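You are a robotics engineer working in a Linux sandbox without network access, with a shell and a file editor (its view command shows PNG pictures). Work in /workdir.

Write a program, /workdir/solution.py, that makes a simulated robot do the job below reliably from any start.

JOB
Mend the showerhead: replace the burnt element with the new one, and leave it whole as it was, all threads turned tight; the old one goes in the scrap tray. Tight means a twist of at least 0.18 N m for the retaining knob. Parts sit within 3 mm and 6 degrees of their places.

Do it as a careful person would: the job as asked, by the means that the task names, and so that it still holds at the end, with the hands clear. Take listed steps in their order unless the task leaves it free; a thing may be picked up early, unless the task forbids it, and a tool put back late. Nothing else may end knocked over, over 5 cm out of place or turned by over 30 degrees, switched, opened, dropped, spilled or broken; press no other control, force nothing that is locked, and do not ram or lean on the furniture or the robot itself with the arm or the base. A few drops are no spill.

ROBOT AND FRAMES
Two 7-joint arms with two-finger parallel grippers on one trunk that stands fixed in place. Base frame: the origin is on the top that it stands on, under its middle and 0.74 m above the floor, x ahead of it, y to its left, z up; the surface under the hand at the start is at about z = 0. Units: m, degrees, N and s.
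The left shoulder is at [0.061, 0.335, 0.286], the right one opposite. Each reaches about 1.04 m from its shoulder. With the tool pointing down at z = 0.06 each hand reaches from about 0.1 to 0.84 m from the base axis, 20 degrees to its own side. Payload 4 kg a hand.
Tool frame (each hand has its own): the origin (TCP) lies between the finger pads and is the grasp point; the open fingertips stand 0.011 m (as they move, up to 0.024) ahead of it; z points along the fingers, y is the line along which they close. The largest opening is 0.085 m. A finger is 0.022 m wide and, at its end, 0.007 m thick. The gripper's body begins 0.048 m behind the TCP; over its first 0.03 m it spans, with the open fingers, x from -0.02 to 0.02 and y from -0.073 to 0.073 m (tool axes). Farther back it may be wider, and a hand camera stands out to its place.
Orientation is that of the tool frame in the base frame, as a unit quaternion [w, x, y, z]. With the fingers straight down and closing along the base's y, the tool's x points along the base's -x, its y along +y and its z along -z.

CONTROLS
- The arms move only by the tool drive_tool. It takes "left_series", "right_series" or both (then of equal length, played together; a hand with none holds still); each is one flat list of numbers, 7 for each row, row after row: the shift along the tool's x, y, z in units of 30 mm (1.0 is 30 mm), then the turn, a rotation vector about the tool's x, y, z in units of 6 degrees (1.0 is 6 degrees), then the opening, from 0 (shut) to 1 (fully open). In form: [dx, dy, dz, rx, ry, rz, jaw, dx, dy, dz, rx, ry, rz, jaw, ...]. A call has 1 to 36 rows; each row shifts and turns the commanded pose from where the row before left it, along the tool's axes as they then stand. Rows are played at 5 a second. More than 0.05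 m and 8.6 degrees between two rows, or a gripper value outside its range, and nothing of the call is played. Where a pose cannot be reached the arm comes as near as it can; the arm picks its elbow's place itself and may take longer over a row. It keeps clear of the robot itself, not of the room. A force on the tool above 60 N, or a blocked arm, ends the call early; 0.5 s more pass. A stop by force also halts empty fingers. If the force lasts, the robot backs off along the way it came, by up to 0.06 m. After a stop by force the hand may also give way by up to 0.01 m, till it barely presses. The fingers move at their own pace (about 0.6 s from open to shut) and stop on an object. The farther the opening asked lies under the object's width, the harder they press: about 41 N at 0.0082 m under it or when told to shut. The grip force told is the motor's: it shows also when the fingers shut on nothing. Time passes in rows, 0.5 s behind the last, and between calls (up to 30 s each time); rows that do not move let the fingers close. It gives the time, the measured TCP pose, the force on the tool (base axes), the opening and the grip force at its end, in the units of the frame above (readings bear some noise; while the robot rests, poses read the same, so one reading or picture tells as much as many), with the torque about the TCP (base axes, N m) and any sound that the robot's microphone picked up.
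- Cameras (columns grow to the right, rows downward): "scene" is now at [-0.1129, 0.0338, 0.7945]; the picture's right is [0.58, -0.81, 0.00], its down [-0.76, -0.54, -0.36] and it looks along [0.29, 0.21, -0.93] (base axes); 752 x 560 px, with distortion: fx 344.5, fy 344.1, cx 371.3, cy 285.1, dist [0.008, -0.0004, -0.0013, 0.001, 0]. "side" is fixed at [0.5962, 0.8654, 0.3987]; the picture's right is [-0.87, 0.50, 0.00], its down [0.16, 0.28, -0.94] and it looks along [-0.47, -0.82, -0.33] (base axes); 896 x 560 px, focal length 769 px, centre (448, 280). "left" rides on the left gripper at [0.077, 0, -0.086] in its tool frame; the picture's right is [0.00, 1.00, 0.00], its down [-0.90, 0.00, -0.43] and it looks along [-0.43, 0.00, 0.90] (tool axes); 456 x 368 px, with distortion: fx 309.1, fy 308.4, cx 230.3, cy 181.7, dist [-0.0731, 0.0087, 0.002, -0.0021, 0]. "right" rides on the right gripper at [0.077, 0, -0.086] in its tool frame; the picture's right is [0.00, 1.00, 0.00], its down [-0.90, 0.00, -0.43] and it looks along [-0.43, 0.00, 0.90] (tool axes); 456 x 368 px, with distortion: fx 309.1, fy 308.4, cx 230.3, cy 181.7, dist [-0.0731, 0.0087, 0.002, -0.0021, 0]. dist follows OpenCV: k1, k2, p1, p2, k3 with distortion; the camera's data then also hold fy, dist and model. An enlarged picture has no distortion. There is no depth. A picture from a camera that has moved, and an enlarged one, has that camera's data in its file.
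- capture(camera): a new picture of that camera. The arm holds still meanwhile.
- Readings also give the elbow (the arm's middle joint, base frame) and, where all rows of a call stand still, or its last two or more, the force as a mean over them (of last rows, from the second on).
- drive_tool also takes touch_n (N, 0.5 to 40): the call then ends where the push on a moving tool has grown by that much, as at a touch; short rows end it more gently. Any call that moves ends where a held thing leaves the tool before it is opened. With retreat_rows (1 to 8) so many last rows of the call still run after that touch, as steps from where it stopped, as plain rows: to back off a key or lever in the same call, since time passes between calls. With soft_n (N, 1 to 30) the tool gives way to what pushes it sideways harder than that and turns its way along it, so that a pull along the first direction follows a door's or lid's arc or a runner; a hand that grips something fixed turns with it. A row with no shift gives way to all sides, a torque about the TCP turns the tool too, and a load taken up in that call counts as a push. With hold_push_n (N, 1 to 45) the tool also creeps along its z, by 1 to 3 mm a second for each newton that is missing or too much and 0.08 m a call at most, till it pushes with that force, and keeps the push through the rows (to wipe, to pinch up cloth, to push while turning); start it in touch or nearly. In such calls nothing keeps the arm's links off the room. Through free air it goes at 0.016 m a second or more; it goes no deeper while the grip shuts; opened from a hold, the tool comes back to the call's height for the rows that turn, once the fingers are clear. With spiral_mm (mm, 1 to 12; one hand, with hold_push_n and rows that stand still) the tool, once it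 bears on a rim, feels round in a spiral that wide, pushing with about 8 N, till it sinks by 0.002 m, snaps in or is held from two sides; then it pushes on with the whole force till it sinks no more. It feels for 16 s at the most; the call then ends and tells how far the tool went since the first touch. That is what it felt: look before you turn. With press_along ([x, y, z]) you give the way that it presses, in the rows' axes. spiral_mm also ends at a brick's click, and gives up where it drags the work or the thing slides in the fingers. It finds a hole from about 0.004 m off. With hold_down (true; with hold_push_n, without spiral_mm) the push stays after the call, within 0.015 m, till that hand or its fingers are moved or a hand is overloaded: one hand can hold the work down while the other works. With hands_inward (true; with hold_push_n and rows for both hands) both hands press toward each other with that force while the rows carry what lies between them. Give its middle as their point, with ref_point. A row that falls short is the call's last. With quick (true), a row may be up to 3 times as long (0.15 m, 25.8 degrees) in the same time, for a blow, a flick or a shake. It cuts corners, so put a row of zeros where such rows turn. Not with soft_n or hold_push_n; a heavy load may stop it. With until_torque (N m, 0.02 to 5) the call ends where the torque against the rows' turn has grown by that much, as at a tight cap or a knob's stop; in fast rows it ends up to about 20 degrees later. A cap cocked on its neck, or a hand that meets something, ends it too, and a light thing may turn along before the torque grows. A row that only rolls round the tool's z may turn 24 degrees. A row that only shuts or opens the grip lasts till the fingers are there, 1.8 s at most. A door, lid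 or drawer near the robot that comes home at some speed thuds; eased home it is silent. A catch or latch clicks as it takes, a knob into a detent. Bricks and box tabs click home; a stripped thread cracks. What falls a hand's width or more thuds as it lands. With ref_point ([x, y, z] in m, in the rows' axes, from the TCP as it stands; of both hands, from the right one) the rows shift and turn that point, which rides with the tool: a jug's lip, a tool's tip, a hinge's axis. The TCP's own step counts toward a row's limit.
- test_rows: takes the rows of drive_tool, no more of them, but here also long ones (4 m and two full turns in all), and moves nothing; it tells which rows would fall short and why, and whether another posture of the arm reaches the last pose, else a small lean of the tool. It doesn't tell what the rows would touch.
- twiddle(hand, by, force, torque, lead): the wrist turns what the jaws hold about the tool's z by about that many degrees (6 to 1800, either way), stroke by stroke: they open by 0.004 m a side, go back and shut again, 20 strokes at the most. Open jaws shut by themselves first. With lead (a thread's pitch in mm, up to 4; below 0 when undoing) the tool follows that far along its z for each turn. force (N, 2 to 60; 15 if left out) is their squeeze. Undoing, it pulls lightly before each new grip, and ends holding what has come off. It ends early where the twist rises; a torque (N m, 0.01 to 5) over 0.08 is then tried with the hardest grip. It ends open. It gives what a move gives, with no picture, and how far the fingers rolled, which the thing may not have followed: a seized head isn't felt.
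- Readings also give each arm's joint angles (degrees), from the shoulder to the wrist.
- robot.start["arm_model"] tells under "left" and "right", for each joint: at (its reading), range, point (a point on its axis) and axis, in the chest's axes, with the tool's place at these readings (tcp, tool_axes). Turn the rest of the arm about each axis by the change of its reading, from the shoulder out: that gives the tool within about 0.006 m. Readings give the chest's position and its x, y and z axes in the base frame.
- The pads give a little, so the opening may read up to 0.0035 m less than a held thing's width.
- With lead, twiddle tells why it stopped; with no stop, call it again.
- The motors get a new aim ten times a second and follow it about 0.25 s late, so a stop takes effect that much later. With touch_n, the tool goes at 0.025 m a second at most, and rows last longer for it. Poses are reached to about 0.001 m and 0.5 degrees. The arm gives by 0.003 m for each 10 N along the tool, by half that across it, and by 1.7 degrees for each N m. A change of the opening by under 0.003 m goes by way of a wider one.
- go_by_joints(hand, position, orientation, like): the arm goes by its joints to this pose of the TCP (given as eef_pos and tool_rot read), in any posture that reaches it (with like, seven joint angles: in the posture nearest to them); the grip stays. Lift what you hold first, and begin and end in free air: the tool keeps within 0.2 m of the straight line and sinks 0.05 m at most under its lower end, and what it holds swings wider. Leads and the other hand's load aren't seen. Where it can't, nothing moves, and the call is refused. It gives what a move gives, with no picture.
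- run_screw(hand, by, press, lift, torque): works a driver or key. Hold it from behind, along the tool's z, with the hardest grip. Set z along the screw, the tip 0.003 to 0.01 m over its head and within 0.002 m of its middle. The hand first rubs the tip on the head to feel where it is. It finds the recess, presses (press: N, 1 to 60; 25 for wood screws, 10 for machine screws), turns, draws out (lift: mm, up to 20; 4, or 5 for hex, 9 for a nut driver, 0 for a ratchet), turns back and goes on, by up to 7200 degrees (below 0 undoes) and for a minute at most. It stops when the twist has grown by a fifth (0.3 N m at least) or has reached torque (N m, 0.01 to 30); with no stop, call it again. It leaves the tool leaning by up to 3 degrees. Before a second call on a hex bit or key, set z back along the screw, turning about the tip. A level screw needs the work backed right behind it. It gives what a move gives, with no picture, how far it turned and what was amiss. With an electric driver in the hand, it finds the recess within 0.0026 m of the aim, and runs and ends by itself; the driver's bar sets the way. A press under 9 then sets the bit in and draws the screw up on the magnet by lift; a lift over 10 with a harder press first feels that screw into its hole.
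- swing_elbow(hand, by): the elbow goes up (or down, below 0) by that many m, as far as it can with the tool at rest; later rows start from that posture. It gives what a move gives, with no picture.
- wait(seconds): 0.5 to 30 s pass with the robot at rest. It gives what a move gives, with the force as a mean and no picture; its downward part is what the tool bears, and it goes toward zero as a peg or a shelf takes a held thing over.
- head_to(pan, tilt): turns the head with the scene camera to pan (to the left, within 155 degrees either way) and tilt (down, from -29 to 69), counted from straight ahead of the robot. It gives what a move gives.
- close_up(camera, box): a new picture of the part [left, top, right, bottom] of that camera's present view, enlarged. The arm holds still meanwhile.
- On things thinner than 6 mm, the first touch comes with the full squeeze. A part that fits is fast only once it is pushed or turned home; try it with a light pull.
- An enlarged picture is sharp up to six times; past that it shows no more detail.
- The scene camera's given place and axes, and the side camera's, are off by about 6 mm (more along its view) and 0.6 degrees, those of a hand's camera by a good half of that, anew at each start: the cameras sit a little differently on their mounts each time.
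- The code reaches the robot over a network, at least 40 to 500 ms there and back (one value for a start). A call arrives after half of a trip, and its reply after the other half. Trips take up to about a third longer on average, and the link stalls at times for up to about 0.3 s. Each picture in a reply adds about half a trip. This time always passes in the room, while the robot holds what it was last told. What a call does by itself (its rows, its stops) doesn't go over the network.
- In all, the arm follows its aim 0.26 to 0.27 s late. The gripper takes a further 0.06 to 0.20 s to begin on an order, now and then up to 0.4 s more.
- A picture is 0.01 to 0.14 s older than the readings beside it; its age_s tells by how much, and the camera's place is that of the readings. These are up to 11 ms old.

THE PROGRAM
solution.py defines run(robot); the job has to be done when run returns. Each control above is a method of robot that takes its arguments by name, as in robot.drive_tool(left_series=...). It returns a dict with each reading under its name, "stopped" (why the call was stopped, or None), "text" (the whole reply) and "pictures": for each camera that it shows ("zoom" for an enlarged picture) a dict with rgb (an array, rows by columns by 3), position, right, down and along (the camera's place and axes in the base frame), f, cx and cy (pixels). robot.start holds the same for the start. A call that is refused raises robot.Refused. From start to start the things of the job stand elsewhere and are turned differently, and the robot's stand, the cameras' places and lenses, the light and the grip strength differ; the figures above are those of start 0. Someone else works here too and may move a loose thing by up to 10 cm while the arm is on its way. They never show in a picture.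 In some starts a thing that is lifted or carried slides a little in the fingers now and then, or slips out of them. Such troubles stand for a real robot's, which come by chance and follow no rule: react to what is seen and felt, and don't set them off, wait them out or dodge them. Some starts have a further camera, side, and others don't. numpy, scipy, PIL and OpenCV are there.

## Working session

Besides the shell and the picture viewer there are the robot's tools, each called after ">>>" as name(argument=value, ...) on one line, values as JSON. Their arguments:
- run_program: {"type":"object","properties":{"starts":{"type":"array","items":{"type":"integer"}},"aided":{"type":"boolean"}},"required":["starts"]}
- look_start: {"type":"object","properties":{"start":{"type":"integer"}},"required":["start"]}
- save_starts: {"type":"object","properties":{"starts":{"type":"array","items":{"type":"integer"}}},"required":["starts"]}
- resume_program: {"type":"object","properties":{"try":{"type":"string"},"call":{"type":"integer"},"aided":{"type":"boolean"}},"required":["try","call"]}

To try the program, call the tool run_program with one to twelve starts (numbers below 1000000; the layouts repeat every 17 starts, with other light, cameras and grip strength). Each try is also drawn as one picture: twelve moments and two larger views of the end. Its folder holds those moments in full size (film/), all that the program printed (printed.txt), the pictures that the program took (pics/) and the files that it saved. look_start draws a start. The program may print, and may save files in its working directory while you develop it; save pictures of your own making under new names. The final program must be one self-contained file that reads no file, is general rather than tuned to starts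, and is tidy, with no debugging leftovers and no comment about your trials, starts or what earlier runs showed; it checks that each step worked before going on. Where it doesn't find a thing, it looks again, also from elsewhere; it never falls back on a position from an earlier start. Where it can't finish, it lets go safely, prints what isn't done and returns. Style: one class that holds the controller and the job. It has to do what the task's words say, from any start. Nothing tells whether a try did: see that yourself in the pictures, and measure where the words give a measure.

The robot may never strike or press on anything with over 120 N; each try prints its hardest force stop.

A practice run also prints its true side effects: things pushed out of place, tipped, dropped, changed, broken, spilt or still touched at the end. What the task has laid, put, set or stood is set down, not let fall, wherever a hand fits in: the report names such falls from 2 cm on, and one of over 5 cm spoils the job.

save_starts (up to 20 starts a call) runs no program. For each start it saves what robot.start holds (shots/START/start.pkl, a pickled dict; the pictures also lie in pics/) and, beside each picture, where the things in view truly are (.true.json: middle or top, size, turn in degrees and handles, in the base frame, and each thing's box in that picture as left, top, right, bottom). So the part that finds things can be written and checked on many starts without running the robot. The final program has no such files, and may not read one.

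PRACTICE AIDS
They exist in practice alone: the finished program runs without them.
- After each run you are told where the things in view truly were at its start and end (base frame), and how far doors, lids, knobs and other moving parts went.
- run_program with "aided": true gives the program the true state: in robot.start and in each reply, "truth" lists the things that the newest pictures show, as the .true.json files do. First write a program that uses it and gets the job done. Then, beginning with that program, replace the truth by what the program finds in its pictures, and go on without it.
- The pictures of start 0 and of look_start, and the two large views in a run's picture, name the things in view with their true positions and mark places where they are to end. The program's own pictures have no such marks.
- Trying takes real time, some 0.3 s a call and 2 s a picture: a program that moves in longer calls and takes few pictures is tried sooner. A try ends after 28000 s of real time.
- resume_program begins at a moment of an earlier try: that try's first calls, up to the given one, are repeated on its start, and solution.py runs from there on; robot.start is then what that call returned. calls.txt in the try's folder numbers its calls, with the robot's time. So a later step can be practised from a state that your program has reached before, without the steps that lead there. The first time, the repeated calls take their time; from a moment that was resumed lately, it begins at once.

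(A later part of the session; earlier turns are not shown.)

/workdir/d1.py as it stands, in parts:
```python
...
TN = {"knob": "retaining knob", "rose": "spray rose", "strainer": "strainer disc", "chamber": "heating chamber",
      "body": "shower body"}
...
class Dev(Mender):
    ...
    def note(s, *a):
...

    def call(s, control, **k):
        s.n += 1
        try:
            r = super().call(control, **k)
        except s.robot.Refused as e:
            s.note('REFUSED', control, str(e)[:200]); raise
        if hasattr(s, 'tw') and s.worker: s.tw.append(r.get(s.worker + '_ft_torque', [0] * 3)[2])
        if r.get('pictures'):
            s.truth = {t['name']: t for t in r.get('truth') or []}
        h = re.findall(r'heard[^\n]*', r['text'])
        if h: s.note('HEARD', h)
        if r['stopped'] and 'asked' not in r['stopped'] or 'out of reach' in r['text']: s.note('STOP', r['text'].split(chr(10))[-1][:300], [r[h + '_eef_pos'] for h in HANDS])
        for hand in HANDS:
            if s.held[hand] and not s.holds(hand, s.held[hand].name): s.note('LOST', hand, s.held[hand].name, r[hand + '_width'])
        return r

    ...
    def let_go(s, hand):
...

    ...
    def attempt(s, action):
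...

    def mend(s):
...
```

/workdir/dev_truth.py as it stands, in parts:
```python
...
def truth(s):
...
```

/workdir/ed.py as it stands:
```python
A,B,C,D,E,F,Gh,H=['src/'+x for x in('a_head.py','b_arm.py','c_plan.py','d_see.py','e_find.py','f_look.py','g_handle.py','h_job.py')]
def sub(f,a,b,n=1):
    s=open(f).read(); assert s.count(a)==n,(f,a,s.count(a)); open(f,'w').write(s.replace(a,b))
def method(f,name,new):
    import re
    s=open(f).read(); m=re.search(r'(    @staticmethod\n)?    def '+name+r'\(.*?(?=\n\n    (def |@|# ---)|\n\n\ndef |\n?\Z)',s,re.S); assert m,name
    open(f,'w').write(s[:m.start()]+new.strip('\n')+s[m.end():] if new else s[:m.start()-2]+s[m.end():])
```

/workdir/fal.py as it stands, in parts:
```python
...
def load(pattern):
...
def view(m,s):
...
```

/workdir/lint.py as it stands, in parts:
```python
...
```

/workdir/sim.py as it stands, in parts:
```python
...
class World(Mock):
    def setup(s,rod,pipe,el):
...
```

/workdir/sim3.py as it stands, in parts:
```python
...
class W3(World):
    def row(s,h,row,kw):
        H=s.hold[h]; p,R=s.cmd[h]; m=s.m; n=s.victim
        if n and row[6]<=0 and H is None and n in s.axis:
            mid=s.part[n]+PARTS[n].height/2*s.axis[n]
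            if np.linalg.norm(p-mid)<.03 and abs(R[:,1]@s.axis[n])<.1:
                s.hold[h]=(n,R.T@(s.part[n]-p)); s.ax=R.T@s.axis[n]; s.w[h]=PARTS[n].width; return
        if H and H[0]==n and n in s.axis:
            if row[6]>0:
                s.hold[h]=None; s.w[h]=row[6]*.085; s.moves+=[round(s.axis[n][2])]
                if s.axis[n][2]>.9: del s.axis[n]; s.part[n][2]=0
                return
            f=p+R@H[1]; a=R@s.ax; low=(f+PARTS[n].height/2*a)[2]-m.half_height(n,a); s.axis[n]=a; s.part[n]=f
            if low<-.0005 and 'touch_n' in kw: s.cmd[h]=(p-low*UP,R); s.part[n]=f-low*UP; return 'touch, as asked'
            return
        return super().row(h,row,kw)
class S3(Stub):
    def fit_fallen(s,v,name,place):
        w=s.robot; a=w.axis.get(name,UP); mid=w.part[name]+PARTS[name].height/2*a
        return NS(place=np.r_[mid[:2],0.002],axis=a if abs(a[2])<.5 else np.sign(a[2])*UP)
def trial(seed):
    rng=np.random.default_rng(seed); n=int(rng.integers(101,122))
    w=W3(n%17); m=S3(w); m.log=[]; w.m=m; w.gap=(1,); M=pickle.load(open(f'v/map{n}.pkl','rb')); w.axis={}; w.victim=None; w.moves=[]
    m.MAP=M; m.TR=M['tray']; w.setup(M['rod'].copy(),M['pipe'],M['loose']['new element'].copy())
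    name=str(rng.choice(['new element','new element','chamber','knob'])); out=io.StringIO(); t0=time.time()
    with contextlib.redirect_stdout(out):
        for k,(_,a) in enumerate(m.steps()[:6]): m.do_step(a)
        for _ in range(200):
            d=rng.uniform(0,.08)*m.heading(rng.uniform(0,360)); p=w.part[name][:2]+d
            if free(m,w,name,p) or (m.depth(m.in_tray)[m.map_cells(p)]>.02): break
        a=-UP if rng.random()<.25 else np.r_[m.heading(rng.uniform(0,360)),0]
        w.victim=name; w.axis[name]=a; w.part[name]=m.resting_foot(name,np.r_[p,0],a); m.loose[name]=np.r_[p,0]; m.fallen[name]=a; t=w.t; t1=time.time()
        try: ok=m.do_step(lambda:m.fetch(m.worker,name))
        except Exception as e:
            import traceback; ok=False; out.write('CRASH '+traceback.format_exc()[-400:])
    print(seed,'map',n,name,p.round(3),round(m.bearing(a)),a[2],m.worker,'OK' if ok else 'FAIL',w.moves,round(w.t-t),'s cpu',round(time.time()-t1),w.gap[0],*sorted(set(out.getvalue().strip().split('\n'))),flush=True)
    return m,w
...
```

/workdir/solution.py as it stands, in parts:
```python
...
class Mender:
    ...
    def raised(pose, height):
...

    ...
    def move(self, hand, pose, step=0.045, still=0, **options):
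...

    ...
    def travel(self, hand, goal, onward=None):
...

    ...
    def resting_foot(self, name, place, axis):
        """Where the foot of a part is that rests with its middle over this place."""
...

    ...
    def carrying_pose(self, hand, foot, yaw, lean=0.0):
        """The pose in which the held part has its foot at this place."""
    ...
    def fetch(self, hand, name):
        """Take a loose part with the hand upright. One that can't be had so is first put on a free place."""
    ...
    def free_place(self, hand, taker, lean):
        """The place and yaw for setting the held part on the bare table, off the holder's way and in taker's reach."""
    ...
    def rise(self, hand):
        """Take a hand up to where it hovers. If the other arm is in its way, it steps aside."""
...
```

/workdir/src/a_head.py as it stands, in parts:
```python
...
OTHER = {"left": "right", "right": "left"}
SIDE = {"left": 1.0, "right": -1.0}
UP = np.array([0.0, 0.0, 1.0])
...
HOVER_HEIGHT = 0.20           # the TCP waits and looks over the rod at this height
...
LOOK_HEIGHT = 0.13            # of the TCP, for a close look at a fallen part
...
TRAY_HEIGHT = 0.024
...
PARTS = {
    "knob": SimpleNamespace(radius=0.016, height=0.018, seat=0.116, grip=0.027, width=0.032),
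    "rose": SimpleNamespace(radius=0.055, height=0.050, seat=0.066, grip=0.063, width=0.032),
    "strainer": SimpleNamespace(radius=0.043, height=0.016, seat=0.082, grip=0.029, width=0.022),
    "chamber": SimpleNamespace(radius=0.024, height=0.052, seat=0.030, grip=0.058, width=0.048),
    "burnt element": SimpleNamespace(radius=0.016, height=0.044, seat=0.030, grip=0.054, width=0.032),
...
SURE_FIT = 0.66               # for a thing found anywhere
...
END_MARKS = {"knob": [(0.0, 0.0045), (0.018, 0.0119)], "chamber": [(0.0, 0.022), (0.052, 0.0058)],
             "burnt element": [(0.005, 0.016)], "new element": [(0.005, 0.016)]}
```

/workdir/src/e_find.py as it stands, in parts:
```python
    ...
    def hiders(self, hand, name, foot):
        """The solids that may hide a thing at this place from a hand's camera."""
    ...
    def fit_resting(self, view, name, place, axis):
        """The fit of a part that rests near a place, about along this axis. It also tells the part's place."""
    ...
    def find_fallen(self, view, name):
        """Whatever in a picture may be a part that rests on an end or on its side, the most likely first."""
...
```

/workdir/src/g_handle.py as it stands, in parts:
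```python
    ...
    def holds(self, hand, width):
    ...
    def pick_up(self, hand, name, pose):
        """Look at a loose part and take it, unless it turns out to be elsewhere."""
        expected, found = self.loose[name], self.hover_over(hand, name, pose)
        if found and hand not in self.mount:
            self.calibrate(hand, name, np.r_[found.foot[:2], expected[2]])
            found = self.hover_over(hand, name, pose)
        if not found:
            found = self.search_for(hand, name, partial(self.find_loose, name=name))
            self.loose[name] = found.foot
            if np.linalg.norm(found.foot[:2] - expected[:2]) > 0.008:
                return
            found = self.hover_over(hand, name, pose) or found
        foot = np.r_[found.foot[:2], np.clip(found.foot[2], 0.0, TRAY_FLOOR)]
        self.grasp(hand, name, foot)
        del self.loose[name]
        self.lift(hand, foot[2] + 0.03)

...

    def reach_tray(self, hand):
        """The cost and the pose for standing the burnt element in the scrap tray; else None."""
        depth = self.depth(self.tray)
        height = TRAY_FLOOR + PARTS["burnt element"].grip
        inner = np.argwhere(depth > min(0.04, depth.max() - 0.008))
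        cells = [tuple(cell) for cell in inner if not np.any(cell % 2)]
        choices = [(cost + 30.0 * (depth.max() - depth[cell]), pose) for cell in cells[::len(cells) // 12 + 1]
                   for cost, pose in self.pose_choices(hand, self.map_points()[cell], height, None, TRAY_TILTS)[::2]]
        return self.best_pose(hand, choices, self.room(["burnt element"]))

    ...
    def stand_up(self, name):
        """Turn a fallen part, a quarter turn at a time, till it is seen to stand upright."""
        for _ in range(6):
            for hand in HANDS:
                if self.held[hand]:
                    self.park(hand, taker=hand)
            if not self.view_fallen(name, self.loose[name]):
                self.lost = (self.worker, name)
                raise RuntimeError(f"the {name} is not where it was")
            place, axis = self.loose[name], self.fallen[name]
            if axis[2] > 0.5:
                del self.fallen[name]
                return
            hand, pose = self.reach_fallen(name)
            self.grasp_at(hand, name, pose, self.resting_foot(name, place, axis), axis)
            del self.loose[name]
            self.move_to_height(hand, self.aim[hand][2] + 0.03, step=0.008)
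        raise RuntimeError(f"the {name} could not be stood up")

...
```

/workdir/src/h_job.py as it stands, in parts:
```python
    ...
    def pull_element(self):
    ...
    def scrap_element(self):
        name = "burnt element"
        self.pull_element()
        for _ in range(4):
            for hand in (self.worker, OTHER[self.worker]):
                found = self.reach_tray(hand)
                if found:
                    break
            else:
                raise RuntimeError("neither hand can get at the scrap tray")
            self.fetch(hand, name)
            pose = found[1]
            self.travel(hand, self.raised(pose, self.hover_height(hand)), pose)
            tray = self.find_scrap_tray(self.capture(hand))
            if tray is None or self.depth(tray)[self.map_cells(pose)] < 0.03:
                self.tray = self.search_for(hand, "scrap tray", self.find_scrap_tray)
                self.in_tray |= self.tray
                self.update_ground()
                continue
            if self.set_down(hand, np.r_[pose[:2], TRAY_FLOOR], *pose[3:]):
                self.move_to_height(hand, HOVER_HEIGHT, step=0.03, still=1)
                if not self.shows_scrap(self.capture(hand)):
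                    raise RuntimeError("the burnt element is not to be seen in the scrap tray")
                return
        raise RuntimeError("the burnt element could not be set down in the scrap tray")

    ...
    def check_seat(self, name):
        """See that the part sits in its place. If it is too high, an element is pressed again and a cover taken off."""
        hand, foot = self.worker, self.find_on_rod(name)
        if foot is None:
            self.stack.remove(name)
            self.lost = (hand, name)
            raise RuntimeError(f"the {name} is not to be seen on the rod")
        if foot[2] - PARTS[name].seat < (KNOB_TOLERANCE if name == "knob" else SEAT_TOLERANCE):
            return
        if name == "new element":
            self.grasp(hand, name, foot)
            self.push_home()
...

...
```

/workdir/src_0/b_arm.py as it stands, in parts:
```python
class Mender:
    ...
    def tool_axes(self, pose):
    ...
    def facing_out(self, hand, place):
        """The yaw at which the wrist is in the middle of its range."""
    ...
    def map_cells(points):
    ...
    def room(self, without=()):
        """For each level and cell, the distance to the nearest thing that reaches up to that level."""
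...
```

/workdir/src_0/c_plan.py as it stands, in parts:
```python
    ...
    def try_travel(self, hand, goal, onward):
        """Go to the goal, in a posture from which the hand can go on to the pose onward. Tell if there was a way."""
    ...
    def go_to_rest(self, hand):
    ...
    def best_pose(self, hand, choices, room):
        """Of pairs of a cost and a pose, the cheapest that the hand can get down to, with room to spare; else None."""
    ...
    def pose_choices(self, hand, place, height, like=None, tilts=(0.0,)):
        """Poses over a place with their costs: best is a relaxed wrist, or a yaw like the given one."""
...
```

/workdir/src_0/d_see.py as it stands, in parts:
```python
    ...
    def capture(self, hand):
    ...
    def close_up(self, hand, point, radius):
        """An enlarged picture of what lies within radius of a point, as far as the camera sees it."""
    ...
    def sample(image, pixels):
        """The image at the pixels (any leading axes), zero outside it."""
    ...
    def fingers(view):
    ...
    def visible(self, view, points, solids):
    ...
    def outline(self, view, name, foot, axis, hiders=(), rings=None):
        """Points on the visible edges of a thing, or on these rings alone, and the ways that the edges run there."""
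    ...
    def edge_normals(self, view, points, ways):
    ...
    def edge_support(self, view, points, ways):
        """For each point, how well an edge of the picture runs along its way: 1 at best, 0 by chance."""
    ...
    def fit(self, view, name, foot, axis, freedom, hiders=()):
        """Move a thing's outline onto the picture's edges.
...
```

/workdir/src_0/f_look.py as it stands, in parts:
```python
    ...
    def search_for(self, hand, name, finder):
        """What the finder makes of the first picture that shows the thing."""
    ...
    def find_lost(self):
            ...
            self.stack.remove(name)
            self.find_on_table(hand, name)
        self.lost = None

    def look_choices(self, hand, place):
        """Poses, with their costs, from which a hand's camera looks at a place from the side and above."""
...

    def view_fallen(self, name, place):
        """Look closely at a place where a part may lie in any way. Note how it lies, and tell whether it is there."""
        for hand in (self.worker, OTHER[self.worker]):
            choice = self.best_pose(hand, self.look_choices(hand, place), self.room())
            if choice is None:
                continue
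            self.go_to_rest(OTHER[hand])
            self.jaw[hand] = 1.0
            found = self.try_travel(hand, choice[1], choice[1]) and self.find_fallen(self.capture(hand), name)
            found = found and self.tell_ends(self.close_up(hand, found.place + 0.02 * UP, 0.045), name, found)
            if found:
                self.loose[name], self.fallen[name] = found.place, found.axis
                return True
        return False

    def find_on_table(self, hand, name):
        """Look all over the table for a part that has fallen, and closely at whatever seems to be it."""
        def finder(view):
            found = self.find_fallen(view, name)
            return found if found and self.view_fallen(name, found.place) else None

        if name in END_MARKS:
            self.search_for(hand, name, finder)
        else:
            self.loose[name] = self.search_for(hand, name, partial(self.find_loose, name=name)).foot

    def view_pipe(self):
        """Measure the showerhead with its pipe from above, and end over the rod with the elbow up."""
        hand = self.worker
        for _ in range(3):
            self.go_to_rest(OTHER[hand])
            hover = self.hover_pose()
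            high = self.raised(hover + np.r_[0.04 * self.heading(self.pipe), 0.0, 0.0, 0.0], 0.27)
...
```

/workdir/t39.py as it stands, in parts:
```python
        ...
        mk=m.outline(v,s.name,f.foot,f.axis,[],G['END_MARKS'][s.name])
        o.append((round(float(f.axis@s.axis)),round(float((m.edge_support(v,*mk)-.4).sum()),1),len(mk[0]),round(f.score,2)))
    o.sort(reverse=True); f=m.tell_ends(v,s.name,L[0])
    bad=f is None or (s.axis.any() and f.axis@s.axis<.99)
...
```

View /workdir/v/b.png

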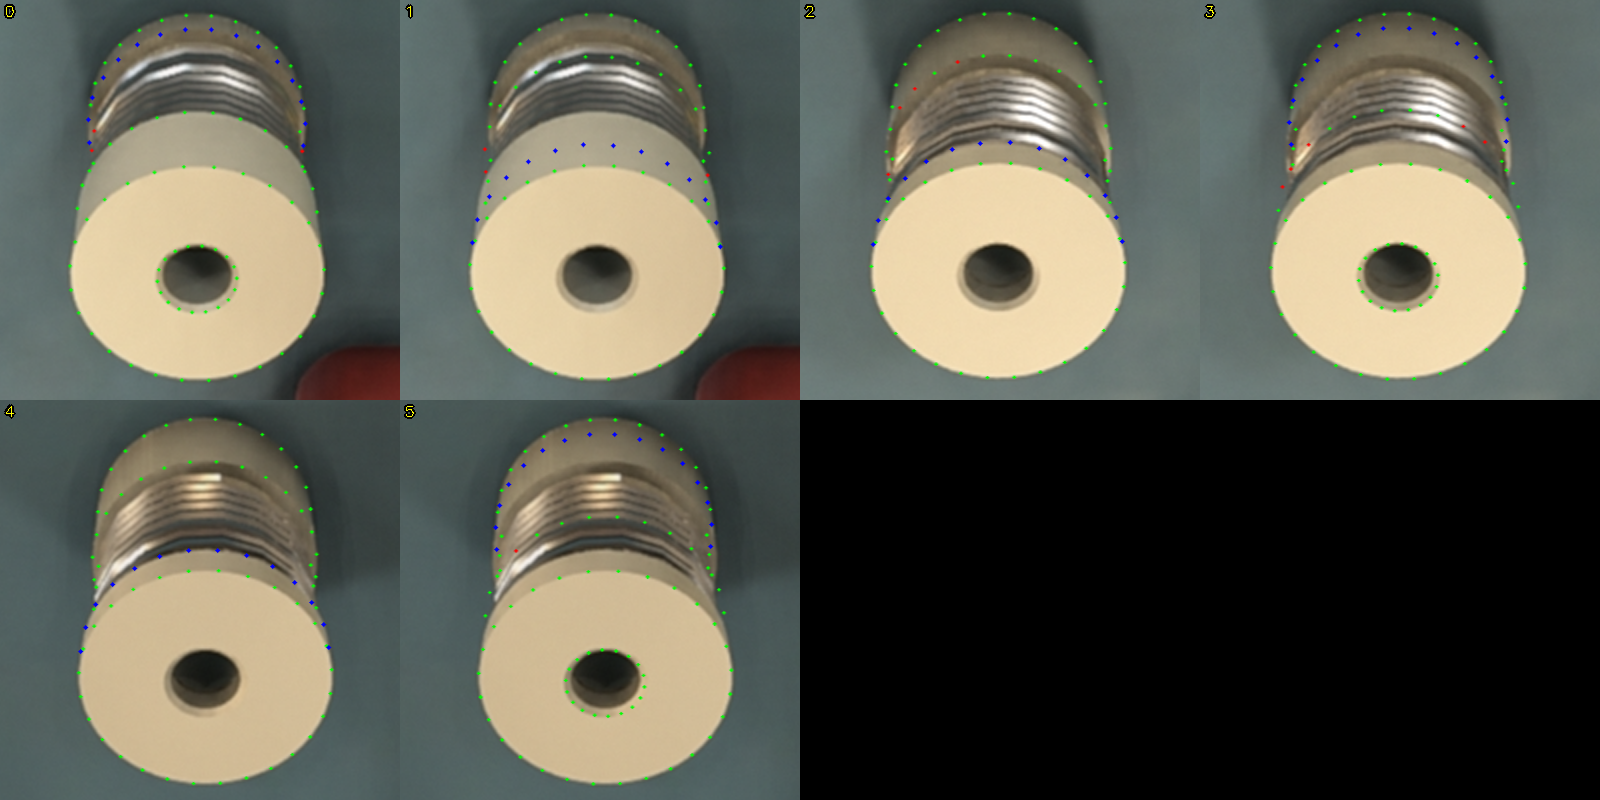

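```bash
cd /workdir; cat > e18.py <<'E'
from ed import *
method(E,'tell_ends','''
    def end_evidence(self, view, name, found):
        """How clearly a picture shows the edges that belong to a part which lies as fitted."""
        marks = self.outline(view, name, found.foot, found.axis, self.hiders(view.hand, name, None), END_MARKS[name])
        pixels, normals = self.edge_normals(view, *marks)
        sides = self.sample(view.log, pixels + np.arange(-2.0, 3.0)[:, None, None] * normals)
        return (np.minimum(np.ptp(sides, axis=0).max(1) / 0.25, 1.0) - 0.4).sum()

    def tell_ends(self, view, name, match):
        """The fit of a fallen part in a close picture, with its axis toward its top; None if it is not borne out."""
        rough = self.fit_resting(view, name, match.place, match.axis)
        expected = self.fallen.get(name, UP)
        found = max((self.fit_resting(view, name, rough.place, axis) for axis in (rough.axis, -rough.axis)),
                    key=lambda fit: self.end_evidence(view, name, fit) + fit.axis @ expected)
        return found if found.score > SURE_FIT else None
''')
sub(A,'''"burnt element": [(0.005, 0.016)], "new element": [(0.005, 0.016)]}''','''"burnt element": [(0.044, 0.005)], "new element": [(0.005, 0.016), (0.007, 0.016), (0.009, 0.016)]}''')
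E
python e18.py; python - <<'E'
s=open('/workdir/t39.py').read()
s=s.replace("round(float((m.edge_support(v,*mk)-.4).sum()),1)","round(float(m.end_evidence(v,s.name,f)),1)")
open('/workdir/t39.py','w').write(s)
E
python t39.py '031_*' | cut -c1-100
```

```text
start1 50 0 [(1, 20.8, 48, 0.92), (-1, -1.0, 42, 0.86)] [1.1 0.5] 
start2 51 0 [(1, 12.2, 51, 0.91), (-1, -0.9, 45, 0.85)] [-0.7  0.4] 
start2 54 0 [(1, 14.5, 48, 0.88), (-1, -2.1, 42, 0.89)] [-0.5  1.4] 
start2 73 0 [(1, 15.9, 51, 0.91), (-1, 0.8, 45, 0.84)] [-1.4  0.4] 
start2 76 0 [(1, 22.7, 51, 0.93), (-1, -0.2, 45, 0.86)] [-1.  -0.6] 
start2 95 90 [(1, 17.5, 48, 0.87), (-1, -0.4, 51, 0.76)] [-0.7  0.5] 
start2 98 90 [(1, 22.7, 51, 0.83), (-1, -3.1, 49, 0.79)] [-0.2 -0.3] 
start2 117 180 [(1, 25.6, 45, 0.87), (-1, 13.7, 51, 0.86)] [-1.5  0.2] 
start2 120 180 [(1, 25.9, 45, 0.89), (-1, 13.9, 51, 0.85)] [-1.4 -0.8] 
start2 126 180 [(1, 25.4, 45, 0.88), (-1, 13.0, 51, 0.86)] [-1.6  0. ] 
start2 129 180 [(1, 26.7, 45, 0.89), (-1, 13.3, 48, 0.87)] [-1.2 -1. ] 
start2 148 90 [(1, 20.8, 51, 0.82), (-1, -4.1, 49, 0.7)] [-0.2  0.3] 
start2 167 0 [(1, 14.6, 51, 0.9), (-1, 2.8, 45, 0.86)] [-1.3  0.3] 
start2 170 0 [(1, 22.7, 51, 0.9), (-1, 0.3, 45, 0.86)] [-1.1 -0.7] 
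start2 191 90 [(0, 19.1, 48, 0.84), (0, -0.0, 51, 0.75)] [-1.  0.] 
start2 194 90 [(0, 20.0, 48, 0.83), (0, 0.8, 51, 0.76)] [0.1 0.4] 
start3 48 0 [(1, 16.0, 51, 0.91), (-1, 0.9, 45, 0.87)] [ 0.3 -0.5] 
start3 68 90 [(1, 15.6, 51, 0.77), (-1, -16.0, 55, 0.68)] [0.5 0.1] 
start3 71 90 [(1, 24.2, 51, 0.82), (-1, 0.3, 48, 0.79)] [-0.1 -0.3] 
start3 90 180 [(1, 24.8, 45, 0.88), (-1, 14.4, 51, 0.86)] [-0.3 -0.2] 
start3 93 180 [(1, 24.5, 45, 0.86), (-1, 16.0, 51, 0.86)] [-0.3 -0.2] 
start3 99 180 [(1, 24.9, 45, 0.88), (-1, 13.0, 51, 0.86)] [-0.1 -0.1] 
start3 102 180 [(1, 25.0, 45, 0.86), (-1, 15.2, 51, 0.87)] [-0.1 -1. ] 
start3 122 90 [(1, 13.9, 57, 0.75), (-1, -4.2, 51, 0.73)] [0.8 0.4] 
start3 125 90 [(1, 23.2, 48, 0.87), (-1, 1.1, 51, 0.82)] [0.5 0. ] 
start3 144 0 [(1, 17.8, 51, 0.92), (-1, 0.8, 45, 0.83)] [ 0.4 -0.7] 
start3 147 0 [(1, 23.6, 51, 0.92), (-1, -0.0, 45, 0.85)] [ 0.1 -0.7] 
start3 168 0 [(0, 22.7, 51, 0.93), (0, 1.5, 45, 0.87)] [ 0.7 -0.8] 
start3 171 0 [(0, 20.0, 51, 0.93), (0, 1.8, 45, 0.89)] [ 0.5 -0.8] 
start4 51 0 [(1, 23.0, 48, 0.87), (-1, 1.3, 45, 0.86)] [0.4 0.4] 
start4 89 0 [(1, 15.8, 48, 0.94), (-1, 1.1, 45, 0.89)] [1.3 1. ] 
start4 92 0 [(1, 21.1, 48, 0.92), (-1, -0.7, 43, 0.9)] [-0.1  1.1] 
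start4 111 90 [(1, 19.4, 51, 0.82), (-1, 0.4, 48, 0.79)] [0.5 1.2] 
start4 114 90 [(1, 18.9, 52, 0.79), (-1, -4.7, 51, 0.78)] [-0.5  0.4] 
start5 49 0 [(1, 13.3, 48, 0.29), (-1, 0.3, 45, 0.37)] None BAD
start5 65 90 [(1, 18.4, 51, 0.81), (-1, -3.7, 49, 0.75)] [-0.9  0.3] 
start5 68 90 [(1, 17.5, 48, 0.84), (-1, -0.4, 51, 0.77)] [-1.1 -0.7] 
start5 87 180 [(1, 24.8, 45, 0.88), (-1, 11.2, 48, 0.88)] [-0.8 -0.3] 
start5 90 180 [(1, 25.1, 45, 0.87), (-1, 12.3, 50, 0.88)] [-0.7 -0.7] 
start5 96 180 [(1, 24.6, 45, 0.87), (-1, 11.2, 48, 0.86)] [-0.7 -0.4] 
start5 99 180 [(1, 24.7, 45, 0.85), (-1, 12.2, 50, 0.88)] [-0.6 -0.9] 
start5 120 90 [(1, 16.3, 50, 0.76), (-1, -3.7, 51, 0.75)] [-0.4 -0.2] 
start5 141 0 [(1, 15.9, 48, 0.93), (-1, -1.2, 42, 0.87)] [-1.1  0.2] 
start5 144 0 [(1, 21.8, 48, 0.92), (-1, 0.0, 45, 0.88)] [-1.  -0.9] 
start5 162 0 [(0, 16.2, 27, 0.99), (0, 0.0, 0, 0.97)] [-0.1  1.3] 
start6 53 0 [(1, 19.3, 51, 0.9), (-1, -1.6, 45, 0.86)] [-0.9 -1.5] 
start6 71 90 [(1, 18.5, 49, 0.82), (-1, -3.1, 51, 0.71)] [ 1.6 -1.4] 
start6 91 180 [(1, 24.8, 43, 0.93), (-1, 9.2, 48, 0.88)] [-0.4 -2.4] 
start6 94 180 [(1, 23.1, 42, 0.92), (-1, 12.6, 48, 0.9)] [ 0.8 -2. ] 
start6 100 180 [(1, 24.4, 42, 0.93), (-1, 9.9, 48, 0.88)] [-0.3 -2.3] 
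start6 103 180 [(1, 22.8, 42, 0.91), (-1, 12.6, 48, 0.89)] [ 0.9 -1.9] 
start6 122 90 [(1, 19.0, 49, 0.81), (-1, -1.3, 51, 0.73)] [-0.3 -2.5] 
start6 125 90 [(1, 24.7, 51, 0.83), (-1, -1.5, 48, 0.82)] [ 0.6 -2.1] 
start6 144 0 [(1, 20.1, 48, 0.93), (-1, -1.6, 42, 0.88)] [ 0.3 -1.8] 
start6 147 0 [(1, 15.7, 48, 0.94), (-1, -1.7, 42, 0.88)] [ 1.4 -1.7] 
start6 168 90 [(0, 19.4, 51, 0.87), (0, -3.0, 45, 0.82)] [-0.3 -1.7] 
start7 50 0 [(1, 19.1, 50, 0.89), (-1, 1.9, 45, 0.85)] [0.5 0.2] 
start7 53 0 [(1, 18.8, 48, 0.86), (-1, 2.6, 45, 0.83)] [-0.2 -0.2] 
start7 72 0 [(1, 14.0, 48, 0.92), (-1, -0.9, 42, 0.88)] [1.3 0.6] 
start7 75 0 [(1, 20.6, 48, 0.92), (-1, -1.8, 42, 0.9)] [-0.   1.1] 
start7 97 90 [(1, 9.4, 49, 0.77), (-1, -2.7, 51, 0.7)] [0.7 0.3] 
start7 100 90 [(1, 16.4, 47, 0.86), (-1, 1.5, 51, 0.78)] [-0.1  0.7] 
start7 119 180 [(1, 21.7, 42, 0.87), (-1, 14.8, 48, 0.87)] [1.3 0.4] 
start7 122 180 [(1, 23.1, 42, 0.92), (-1, 12.0, 48, 0.88)] [0.6 1. ] 
start7 128 180 [(1, 22.0, 42, 0.88), (-1, 13.7, 48, 0.88)] [1.4 0.7] 
start7 131 180 [(1, 23.3, 42, 0.92), (-1, 12.0, 48, 0.89)] [0.6 0.5] 
start7 150 90 [(1, 16.4, 49, 0.82), (-1, -1.8, 51, 0.72)] [0.9 0.4] 
start7 153 90 [(1, 18.7, 51, 0.84), (-1, -2.1, 47, 0.78)] [-0.1  0.9] 
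start7 172 0 [(1, 16.4, 48, 0.92), (-1, 0.3, 42, 0.89)] [0.8 0.7] 
start7 175 0 [(1, 17.9, 48, 0.91), (-1, 0.0, 45, 0.9)] [0. 1.] 
start7 196 0 [(0, 25.6, 51, 0.85), (0, 0.8, 45, 0.76)] [0.8 0.1] 
start8 51 0 [(1, 13.9, 48, 0.92), (-1, -2.0, 42, 0.9)] [-0.1  0.9] 
start8 54 0 [(1, 17.2, 48, 0.92), (-1, -0.8, 42, 0.87)] [ 0.7 -0.2] 
start8 74 90 [(1, 14.2, 51, 0.82), (-1, -9.3, 54, 0.64)] [0.3 0.8] 
start8 77 90 [(1, 20.0, 51, 0.82), (-1, 0.3, 48, 0.79)] [-1.3  0. ] 
start8 127 90 [(1, 16.3, 51, 0.81), (-1, -7.4, 51, 0.67)] [0.5 0.3] 
start8 130 90 [(1, 20.7, 47, 0.85), (-1, 0.7, 51, 0.77)] [-0.8 -0.1] 
start8 149 0 [(1, 18.9, 51, 0.91), (-1, 1.5, 45, 0.89)] [-0.1  0.8] 
start8 152 0 [(1, 22.0, 51, 0.9), (-1, 2.7, 45, 0.86)] [-1.1 -0. ] 
start8 173 0 [(0, 20.3, 48, 0.92), (0, -0.5, 43, 0.88)] [-0.2  0.5] 
start8 176 0 [(0, 20.2, 48, 0.92), (0, -0.2, 42, 0.88)] [-1.3 -0.6] 
```

```bash
cd /workdir; cat > e19.py <<'E'
from ed import *
method(F,'look_choices','''
    def look_choices(self, hand, place, turn):
        """Poses, with their costs, from which a hand's camera looks at a place from the side and above."""
        lens, like, choices = self.lenses[hand], self.facing_out(hand, place) + turn * SIDE[hand], []
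        for height in (LOOK_HEIGHT, HOVER_HEIGHT):
            for cost, pose in self.pose_choices(hand, place, height, like, (0.0, -15.0)):
                eye, sight = (self.tool_axes(pose) @ np.c_[lens.origin, lens.axes[:, 2]]).T
                pose[:2] -= (eye - sight * (height + eye[2] - TRAY_HEIGHT) / sight[2])[:2]
                choices.append((cost + 10.0 * height, pose))
        return choices
''')
method(F,'view_fallen','''
    def view_fallen(self, name, place):
        """Look closely at a place where a part may lie in any way. Note how it lies, and tell whether it is there."""
        for hand, turn in ((self.worker, 20.0), (self.worker, -100.0), (OTHER[self.worker], 20.0)):
            choice = self.best_pose(hand, self.look_choices(hand, place, turn), self.room())
            if choice is None:
                continue
            self.go_to_rest(OTHER[hand])
            self.jaw[hand] = 1.0
            matches = self.try_travel(hand, choice[1], choice[1]) and self.find_fallen(self.capture(hand), name)
            for match in matches or []:
                found = self.tell_ends(self.close_up(hand, match.place + 0.02 * UP, 0.045), name, match)
                if found:
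                    self.loose[name], self.fallen[name] = found.place, found.axis
                    return True
        return False
''')
method(F,'find_on_table','''
    def find_on_table(self, hand, name):
        """Look all over the table for a part that has fallen, and closely at whatever seems to be it."""
        def finder(view):
            for match in self.find_fallen(view, name):
                if all(np.linalg.norm(match.place - place) > 0.02 for place in tried):
                    tried.append(match.place)
                    if self.view_fallen(name, match.place):
                        return match
            return None

        tried = []
        if name in END_MARKS:
            self.search_for(hand, name, finder)
        else:
            self.loose[name] = self.search_for(hand, name, partial(self.find_loose, name=name)).foot
''')
sub(Gh,'''        if not found:
            found = self.search_for(hand, name, partial(self.find_loose, name=name))
            self.loose[name] = found.foot
''','''        if not found:
            self.lost = (hand, name)
            found = self.search_for(hand, name, partial(self.find_loose, name=name))
            self.lost, self.loose[name] = None, found.foot
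''')
sub(Gh,'''            if axis[2] > 0.5:
                del self.fallen''','''            if axis[2] > 0.5 or self.is_scrapped(name):
                del self.fallen''')
sub(Gh,'''    def reach_tray(self''','''    def is_scrapped(self, name):
        return name == "burnt element" and name in self.loose and self.tray[self.map_cells(self.loose[name])]

    def reach_tray(self''')
sub(H,'''        self.pull_element()
        for _ in range(4):''','''        self.pull_element()
        if self.is_scrapped(name):
            return
        for _ in range(4):''')
sub(H,'''                    raise RuntimeError("the burnt element is not to be seen''','''                    self.lost = (hand, name)
                    raise RuntimeError("the burnt element is not to be seen''')
sub('d1.py',"not s.holds(hand, s.held[hand].name): s.note('LOST', hand, s.held[hand].name, r[hand + '_width'])","not s.holds(hand, s.held[hand].width): s.note('LOST', hand, s.held[hand].name, s.state[hand + '_width'])")
s=open('sim3.py').read()
s=s.replace('''            if np.linalg.norm(p-mid)<.03 and abs(R[:,1]@s.axis[n])<.1:
                s.hold[h]=(n,R.T@(s.part[n]-p)); s.ax=R.T@s.axis[n]; s.w[h]=PARTS[n].width; return''','''            k=abs(R[:,1]@s.axis[n])
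            if np.linalg.norm(p-mid)<.036 and (k<.1 or k>.99):
                s.hold[h]=(n,R.T@(s.part[n]-p)); s.ax=R.T@s.axis[n]; s.w[h]=PARTS[n].width if k<.5 else PARTS[n].height; return''')
a=s.index('    def fit_fallen'); b=s.index('def trial')
s=s[:a]+'''    def find_fallen(s,v,name):
        w=s.robot; a=w.axis.get(name,UP); mid=w.part[name]+PARTS[name].height/2*a
        if not s.visible(v,mid[None],[*s.fingers(v),*s.hiders(v.hand,name,None)])[0]: return []
        return [NS(place=np.r_[mid[:2],0.002],axis=a if abs(a[2])<.5 else np.sign(a[2])*UP)]
    def tell_ends(s,v,name,match): return match
'''+s[b:]
open('sim3.py','w').write(s)
E
python e19.py; export OMP_NUM_THREADS=1; (timeout 560 python sim3.py $(seq 0 2 38) > s1.txt 2>&1 &) ; timeout 560 python sim3.py $(seq 1 2 39) > s2.txt 2>&1; sleep 15; sort -n s1.txt s2.txt | cut -c1-220
```

```text
0 map 118 chamber [0.376 0.275] -180 -1.0 right OK [0, 1] 67 s cpu 7 0.0046 
1 map 110 chamber [0.301 0.075] -162 0.0 right OK [0, 1] 70 s cpu 6 0.0268 
2 map 118 new element [0.285 0.354] 68 0.0 right OK [0, 1] 123 s cpu 5 0.0046 
3 map 118 new element [0.33  0.384] 172 0.0 right OK [0, 1] 61 s cpu 9 0.0046 
4 map 116 knob [ 0.285 -0.139] -71 0.0 right OK [0, 1] 66 s cpu 5 0.0298 
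5 map 115 knob [0.357 0.293] 147 0.0 right OK [0, 1] 63 s cpu 7 0.0106 
6 map 110 chamber [0.266 0.125] -5 0.0 right OK [0, 1] 66 s cpu 4 0.0268 
7 map 120 chamber [ 0.152 -0.021] -180 -1.0 right OK [0, 1] 75 s cpu 10 0.0314 
8 map 116 new element [0.012 0.239] -47 0.0 right OK [0, 1] 69 s cpu 5 0.0072 
9 map 109 knob [ 0.312 -0.234] -102 0.0 right OK [0, 1] 66 s cpu 6 0.0376 
10 map 117 knob [ 0.268 -0.01 ] -180 -1.0 right OK [0, 1] 86 s cpu 11 0.0154 
11 map 103 new element [0.129 0.258] -121 0.0 right OK [0, 1] 79 s cpu 6 0.0331 
12 map 113 new element [0.186 0.16 ] -180 -1.0 right OK [-1, 0, 1] 119 s cpu 11 0.0197 
13 map 119 knob [0.274 0.244] -139 0.0 right OK [0, 1] 70 s cpu 8 -0.0003 
14 map 104 knob [ 0.317 -0.258] -129 0.0 right OK [0, 1] 65 s cpu 6 0.0314 
15 map 120 chamber [0.137 0.048] -180 -1.0 right OK [0, 1] 75 s cpu 10 0.0335 
16 map 112 chamber [0.394 0.124] -136 0.0 right OK [1] 43 s cpu 2 0.0309 
17 map 116 knob [ 0.278 -0.14 ] 77 0.0 right OK [1] 54 s cpu 5 0.0298 
18 map 119 new element [0.267 0.437] -128 0.0 right OK [0, 1] 125 s cpu 8 -0.0003 
19 map 113 new element [0.147 0.163] -180 -1.0 right OK [-1, 0, 1] 119 s cpu 10 0.0197 
20 map 119 new element [0.225 0.461] -180 -1.0 right OK [-1, 0, 1] 111 s cpu 12 -0.0003 (oracle no)
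21 map 107 knob [0.243 0.163] -180 -1.0 right OK [0, 1] 84 s cpu 11 0.0035 
22 map 117 new element [0.155 0.242] 165 0.0 right OK [0, 1] 63 s cpu 8 0.0345 
23 map 101 chamber [0.24  0.087] -180 -1.0 right OK [0, 1] 78 s cpu 7 0.0138 
24 map 109 new element [0.175 0.125] -157 0.0 right OK [0, 1] 65 s cpu 13 0.0189 
25 map 111 new element [0.256 0.015] 1 0.0 right OK [0, 1] 75 s cpu 7 0.0101 
26 map 119 new element [0.277 0.446] -67 0.0 right OK [0, 1] 122 s cpu 7 -0.0003 
27 map 101 chamber [0.223 0.067] -25 0.0 right OK [1] 38 s cpu 2 0.0138 
28 map 114 knob [ 0.307 -0.035] -180 -1.0 left OK [0, 1] 77 s cpu 8 0.0306 
29 map 120 new element [0.208 0.217] -133 0.0 right OK [0, 1] 63 s cpu 12 0.0309 
30 map 103 new element [0.172 0.175] 118 0.0 right OK [0, 1] 62 s cpu 17 0.0081 
31 map 112 knob [0.168 0.06 ] -116 0.0 right OK [0, 1] 81 s cpu 15 0.0309 
32 map 119 new element [0.25  0.414] -12 0.0 right OK [0, 1] 79 s cpu 8 -0.0003 
33 map 119 new element [0.243 0.427] -88 0.0 right OK [0, 1] 122 s cpu 8 -0.0003 
34 map 102 new element [0.268 0.514] 174 0.0 right OK [0, 1] 75 s cpu 11 0.0072 
35 map 103 new element [0.196 0.207] 35 0.0 right OK [0, 1] 71 s cpu 6 0.0331 
36 map 109 new element [0.229 0.12 ] -114 0.0 right OK [0, 1] 68 s cpu 16 0.0179 
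37 map 104 chamber [ 0.417 -0.29 ] -180 -1.0 right OK [0, 1] 80 s cpu 13 0.0314 
38 map 106 new element [0.172 0.15 ] -131 0.0 left OK [0, 1] 70 s cpu 8 0.0167 
39 map 121 chamber [0.298 0.063] 54 0.0 right OK [0, 1] 66 s cpu 6 0.0298 
```

```bash
cd /workdir; cat > d6.py <<'E'


# ---------------------------------------------------------------- topple parts, let the program stand them up (practice only)
STOP = 7
TRIES = 3


class Toppler(Dev):
    sign = 0

    def label(s, kind, name, view, axis):
        t = s.truth.get(TN.get(name, name))
        s.note('PIC', kind, name, '|', view.hand, '|', list(np.round(axis, 3)), '|', t and (t['centre'], t['tilt'], t['yaw']))
        return t

    def find_fallen(s, view, name):
        r = super().find_fallen(view, name); t = s.label('far', name, view, s.sign * s.fallen.get(name, 0 * UP))
        s.note(' matches', name, [(round(m.score, 2), np.round(m.place[:2] * 1000).tolist(), np.round(m.axis, 2).tolist()) for m in r])
        if s.sign and t:
            place = np.r_[t['centre'][:2], .002]
            r = [m for m in r if np.linalg.norm(m.place - place) < .01 and abs(m.axis @ s.fallen[name]) > .9] or [SimpleNamespace(place=place, axis=s.fallen[name], score=0)]
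        return r

    def end_evidence(s, view, name, found):
        r = super().end_evidence(view, name, found); s.ev.append((np.round(found.axis, 2).tolist(), round(r, 1), round(found.score, 2))); return r

    def tell_ends(s, view, name, match):
        s.ev = []; r = super().tell_ends(view, name, match)
        t = s.label('near', name, view, s.sign * s.fallen[name] if s.sign else r.axis if r else 0 * UP)
        s.note(' ends', name, s.ev, r and t and (r.place - t['centre'])[:2] * 1000, 'sign', s.sign)
        if s.sign:
            r = r or SimpleNamespace(place=match.place, axis=match.axis)
            r.axis = r.axis * np.sign(r.axis @ s.fallen[name] + 1e-9)
        return r

    def grasp_at(s, hand, name, pose, *a):
        super().grasp_at(hand, name, pose, *a); s.note(' graspat', hand, name, s.aim[hand] * [1000, 1000, 1000, 1, 1], 'short', round((s.aim[hand][2] - pose[2]) * 1000, 1), s.state[hand + '_width'], s.state[hand + '_force'])

    def settle(s):
        if not super().do_step(lambda: None):
            s.note('GAVEUP'); s.lost = None; s.fallen.clear(); s.attempt(s.withdraw)

    def flip(s, name):
        for s.sign in (-1, 1):
            s.fallen[name] = -UP
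            s.settle()
        s.sign = 0

    def drop(s, name, place, height):
        hand = s.worker
        s.fetch(hand, name)
        if place is None: place = s.free_place(hand, hand, 0.)[0]
        tilts = [float(s.rng.choice([-42., 45., 55.])), 40., -35.]
        found = next(filter(None, (s.best_pose(hand, s.pose_choices(hand, place, height + .02, tilts=[k]), s.room()) for k in tilts)), None)
        if not found: return s.note('NOTOPPLE')
        pose = s.carrying_pose(hand, np.r_[place[:2], 0.], found[1][3], found[1][4]); pose[2] = height
        s.go_to_rest(OTHER[hand]); s.travel(hand, s.raised(pose, .21), pose); s.move(hand, pose, step=.01)
        s.let_go(hand); s.call('wait', seconds=1.5); s.rise(hand); s.lost = (hand, name); s.note('DROP', name, pose * [1000, 1000, 1000, 1, 1])

    def do_step(s, action):
        if s.step == 0: s.rng = np.random.default_rng(int(s.robot.start['pictures']['left']['f'] * 1000)); s.flips = s.rng.random() < .45
        if s.step == 5 and s.attempt(s.pull_element):
            s.attempt(partial(s.drop, 'burnt element', None, .085)); s.settle()
        if s.step == 6:
            home = s.loose['new element'].copy()
            if s.attempt(partial(s.drop, 'new element', home, .075)): s.settle()
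            return True
        r = super().do_step(action)
        name = {1: 'knob', 4: 'chamber'}.get(s.step)
        if r and name:
            if s.flips: s.flip(name)
            else: s.attempt(partial(s.drop, name, s.loose[name].copy(), .085 if name == 'knob' else .10)); s.settle()
        return r


def run(robot):
    s = Toppler(robot)
    try:
        s.mend()
    except Exception:
        s.note('CRASH', traceback.format_exc()); print('CRASH', traceback.format_exc()[-300:])
E
cat src/*.py d1.py d6.py > solution.py; python lint.py | tail -5; cat > t41.py <<'E'
# run the d6 harness on the mock, to catch typos
from sim3 import *
import sim
src=open('d1.py').read()+open('d6.py').read()
class Base(S3):
    def end_evidence(s,*a): return 1.
G2=dict(G); G2['Mender']=Base; exec(src,G2)
class W6(W3):
    def row(s,h,row,kw):
        H=s.hold[h]; r=super().row(h,row,kw)
        if H and s.hold[h] is None and .02<s.part[H[0]][2]<.1 and np.linalg.norm(s.part[H[0]][:2]-s.rod)>.02 and H[0] not in s.axis:
            n=H[0]; s.victim=n; s.axis[n]=np.array([1.,0,0]); s.part[n]=s.m.resting_foot(n,np.r_[s.part[n][:2],0],s.axis[n])
        return r
Base.foot_on_rod=lambda s,v,n: s.robot.part[n].copy() if np.linalg.norm(s.robot.part[n][:2]-s.robot.rod)<.01 else None
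os.chdir('/tmp'); open('log.txt','w')
n=int(sys.argv[1]); w=W6(n%17); m=G2['Toppler'](w); m.log=[]; w.m=m; w.gap=(1,); M=pickle.load(open(f'/workdir/v/map{n}.pkl','rb')); w.axis={}; w.victim=None; w.moves=[]
m.MAP=M; m.TR=M['tray']; w.setup(M['rod'].copy(),M['pipe'],M['loose']['new element'].copy()); m.last=NS(score=0,points=0,foot=np.zeros(3))
G2['pickle']=NS(dumps=lambda d:b''); m.mend(); print(m.flips,w.t)
E
python t41.py 110; grep -E "DROP|TROUBLE|graspat|GAVE|NOTOP" /tmp/log.txt | cut -c1-150
```

```text
2131 lines
 61   70.0  graspat right knob [195.6  27.4 143.  289.2   0. ] short 0.0 0.032 [0.0, 0.0, 0.0]Traceback (most recent call last):
  File "/workdir/t41.py", line 18, in <module>
    G2['pickle']=NS(dumps=lambda d:b''); m.mend(); print(m.flips,w.t)
                                         ~~~~~~^^
  File "<string>", line 124, in mend
  File "<string>", line 209, in do_step
  File "<string>", line 184, in flip
  File "<string>", line 178, in settle
  File "/workdir/sim.py", line 70, in do_step
    t=s.robot.t; s.J=0; r=super().do_step(a); s.log.append(f'{s.robot.t-t:.0f}'+'j'*s.J); return r
                          ~~~~~~~~~~~~~~~^^^
  File "src", line 2116, in do_step
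  File "<string>", line 113, in attempt
  File "src", line 2112, in get_ready
  File "src", line 1732, in stand_up
  File "src", line 1429, in view_fallen
  File "<string>", line 156, in find_fallen
AttributeError: 'types.SimpleNamespace' object has no attribute 'score'
```

```bash
cd /workdir; sed -i 's/return \[NS(place=np.r_\[mid\[:2\],0.002\],/return [NS(score=.9,place=np.r_[mid[:2],0.002],/' sim3.py; sed -i 's/^os.chdir/class T(G2["Toppler"]):\n    def flip(s,n):\n        s.robot.victim=n; s.robot.axis[n]=UP; super().flip(n)\nG2["Toppler"]=T\nos.chdir/' t41.py; export OMP_NUM_THREADS=1; python t41.py 110; grep -E "DROP|TROUBLE|graspat|GAVE|NOTOP" /tmp/log.txt | cut -c1-150; python t41.py 113; grep -E "DROP|TROUBLE|graspat|GAVE|NOTOP" /tmp/log.txt | cut -c1-150
```

```text
304 Trouble: the right hand has no free way to [0.  0.1].
321 Trouble: the right hand has no free way to [0.2 0.2].
END 7 of 11
True 561.5807001013715
 61   70.0  graspat right knob [195.6  27.4 143.  289.2   0. ] short 0.0 0.032 [0.0, 0.0, 0.0]
111  208.3  graspat right knob [351.3  48.2  30.  195.  -40. ] short 0.0 0.032 [0.0, 0.0, 0.0]
126  234.8  graspat right knob [403.5  -0.8  30.  311.   50. ] short 0.0 0.032 [0.0, 0.0, 0.0]
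145  260.8  graspat right knob [349.5  48.2  30.  195.  -40. ] short 0.0 0.032 [0.0, 0.0, 0.0]
160  287.5  graspat right knob [403.5  -0.7  30.  311.3  50. ] short 0.0 0.032 [0.0, 0.0, 0.0]
176  311.3  graspat right rose [195.6  27.4 129.  229.2   0. ] short 0.0 0.032 [0.0, 0.0, 0.0]
189  333.5  graspat right strainer [195.6  27.4 111.  229.2   0. ] short 0.0 0.022 [0.0, 0.0, 0.0]
201  353.0  graspat right chamber [195.6  27.4  88.  229.2   0. ] short 0.0 0.048 [0.0, 0.0, 0.0]
217  383.4  graspat right chamber [291.8 101.   36.  330.   50. ] short 0.0 0.048 [0.0, 0.0, 0.0]
233  412.3  graspat right chamber [ 229.2 -330.    34.1   96.5   50. ] short 0.0 0.048 [0.0, 0.0, 0.0]
252  440.1  graspat right chamber [407.7  14.4  36.  300.   50. ] short 0.0 0.048 [0.0, 0.0, 0.0]
268  473.5  graspat right chamber [ 229.2 -330.1   34.    96.6   50. ] short 0.0 0.048 [0.0, 0.0, 0.0]
296  514.5  graspat right burnt element [195.6  27.4  84.  289.2   0. ] short -0.0 0.032 [0.0, 0.0, 0.0]
304  528.8 TROUBLE the right hand has no free way to [0.  0.1]
320  560.2  graspat right new element [160.5 152.8  56.  238.2   0. ] short -0.0 0.032 [0.0, 0.0, 0.0]
321  561.6 TROUBLE the right hand has no free way to [0.2 0.2]
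END 7 of 11
True 788.6542782055627
 61   68.0  graspat right knob [ 195.2 -116.9  143.   241.6    0. ] short 0.0 0.032 [0.0, 0.0, 0.0]
111  210.0  graspat right knob [ 331.1 -224.9   30.   240.   -40. ] short 0.0 0.032 [0.0, 0.0, 0.0]
127  246.6  graspat right knob [  86.2 -479.9   30.   207.8   50. ] short 0.0 0.032 [0.0, 0.0, 0.0]
147  280.5  graspat right knob [ 312.1 -198.3   30.   225.   -40. ] short 0.0 0.032 [0.0, 0.0, 0.0]
163  316.6  graspat right knob [  86.4 -480.1   30.   207.9   50. ] short 0.0 0.032 [0.0, 0.0, 0.0]
180  348.2  graspat right rose [ 195.2 -116.9  129.   217.6    0. ] short 0.0 0.032 [0.0, 0.0, 0.0]
192  367.2  graspat right strainer [ 195.2 -116.9  111.   217.6    0. ] short 0.0 0.022 [0.0, 0.0, 0.0]
204  386.7  graspat right chamber [ 195.2 -116.9   88.   217.6    0. ] short 0.0 0.048 [0.0, 0.0, 0.0]
219  408.0  graspat right chamber [228.9   7.1  36.  240.  -40. ] short 0.0 0.048 [0.0, 0.0, 0.0]
236  447.3  graspat right chamber [  75.8 -473.6   34.   200.3   50. ] short 0.0 0.048 [0.0, 0.0, 0.0]
256  482.7  graspat right chamber [227.9   5.2  36.  240.  -40. ] short 0.0 0.048 [0.0, 0.0, 0.0]
273  522.4  graspat right chamber [  75.6 -473.4   34.1  200.2   50. ] short 0.0 0.048 [0.0, 0.0, 0.0]
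302  571.2  graspat right burnt element [ 195.2 -116.9   84.   241.6    0. ] short -0.0 0.032 [0.0, 0.0, 0.0]
316  598.9 DROP burnt element [102.8  91.2  85.  354.3  45. ]
343  623.5  graspat right burnt element [ 64.5  94.5  45.  270.    0. ] short -0.0 0.044 [0.0, 0.0, 0.0]
359  655.4  graspat right burnt element [ 207.5 -542.2   30.   196.4   50. ] short 0.0 0.032 [0.0, 0.0, 0.0]
375  679.8  graspat right burnt element [ 215.8 -537.9   54.    76.4    0. ] short -0.0 0.032 [0.0, 0.0, 0.0]
390  701.5  graspat right new element [158.1  89.3  56.  236.8   0. ] short -0.0 0.032 [0.0, 0.0, 0.0]
397  715.1 DROP new element [185.2 113.5  75.  221.8 -42. ]
422  739.6  graspat right new element [158.1  89.5  45.  270.    0. ] short -0.0 0.044 [0.0, 0.0, 0.0]
438  771.8  graspat right new element [ 207.1 -542.3   30.   196.4   50. ] short 0.0 0.032 [0.0, 0.0, 0.0]
```

```bash
cd /workdir; python - <<'E'
s=open('d6.py').read()
a=s.index("        tilts = [float"); b=s.index("        s.let_go(hand); s.call('wait'")
s=s[:a]+'''        s.go_to_rest(OTHER[hand])
        for k in [*s.rng.permutation([-42., 45., 55.]), 40., -35.]:
            ch = [(c, s.raised(s.carrying_pose(hand, np.r_[place[:2], 0.], p[3], k), height)) for c, p in s.pose_choices(hand, place, 0.)]
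            found = s.best_pose(hand, ch, s.room())
            if found and s.try_travel(hand, s.raised(found[1], .21), found[1]): break
        else: return s.note('NOTOPPLE')
        pose = found[1]; s.move(hand, pose, step=.01)
'''+s[b:]
open('d6.py','w').write(s)
E
export OMP_NUM_THREADS=1; python t41.py 110; grep -E "DROP|TROUBLE|GAVE|NOTOP" /tmp/log.txt | cut -c1-150; cat src/*.py d1.py d6.py > solution.py
```

```text
END 7 of 11
True 690.0675336800024
311  548.4 DROP burnt element [ 21.  114.4  85.  174.3  55. ]
378  643.6 DROP new element [123.1 144.   75.  193.2  45. ]
```

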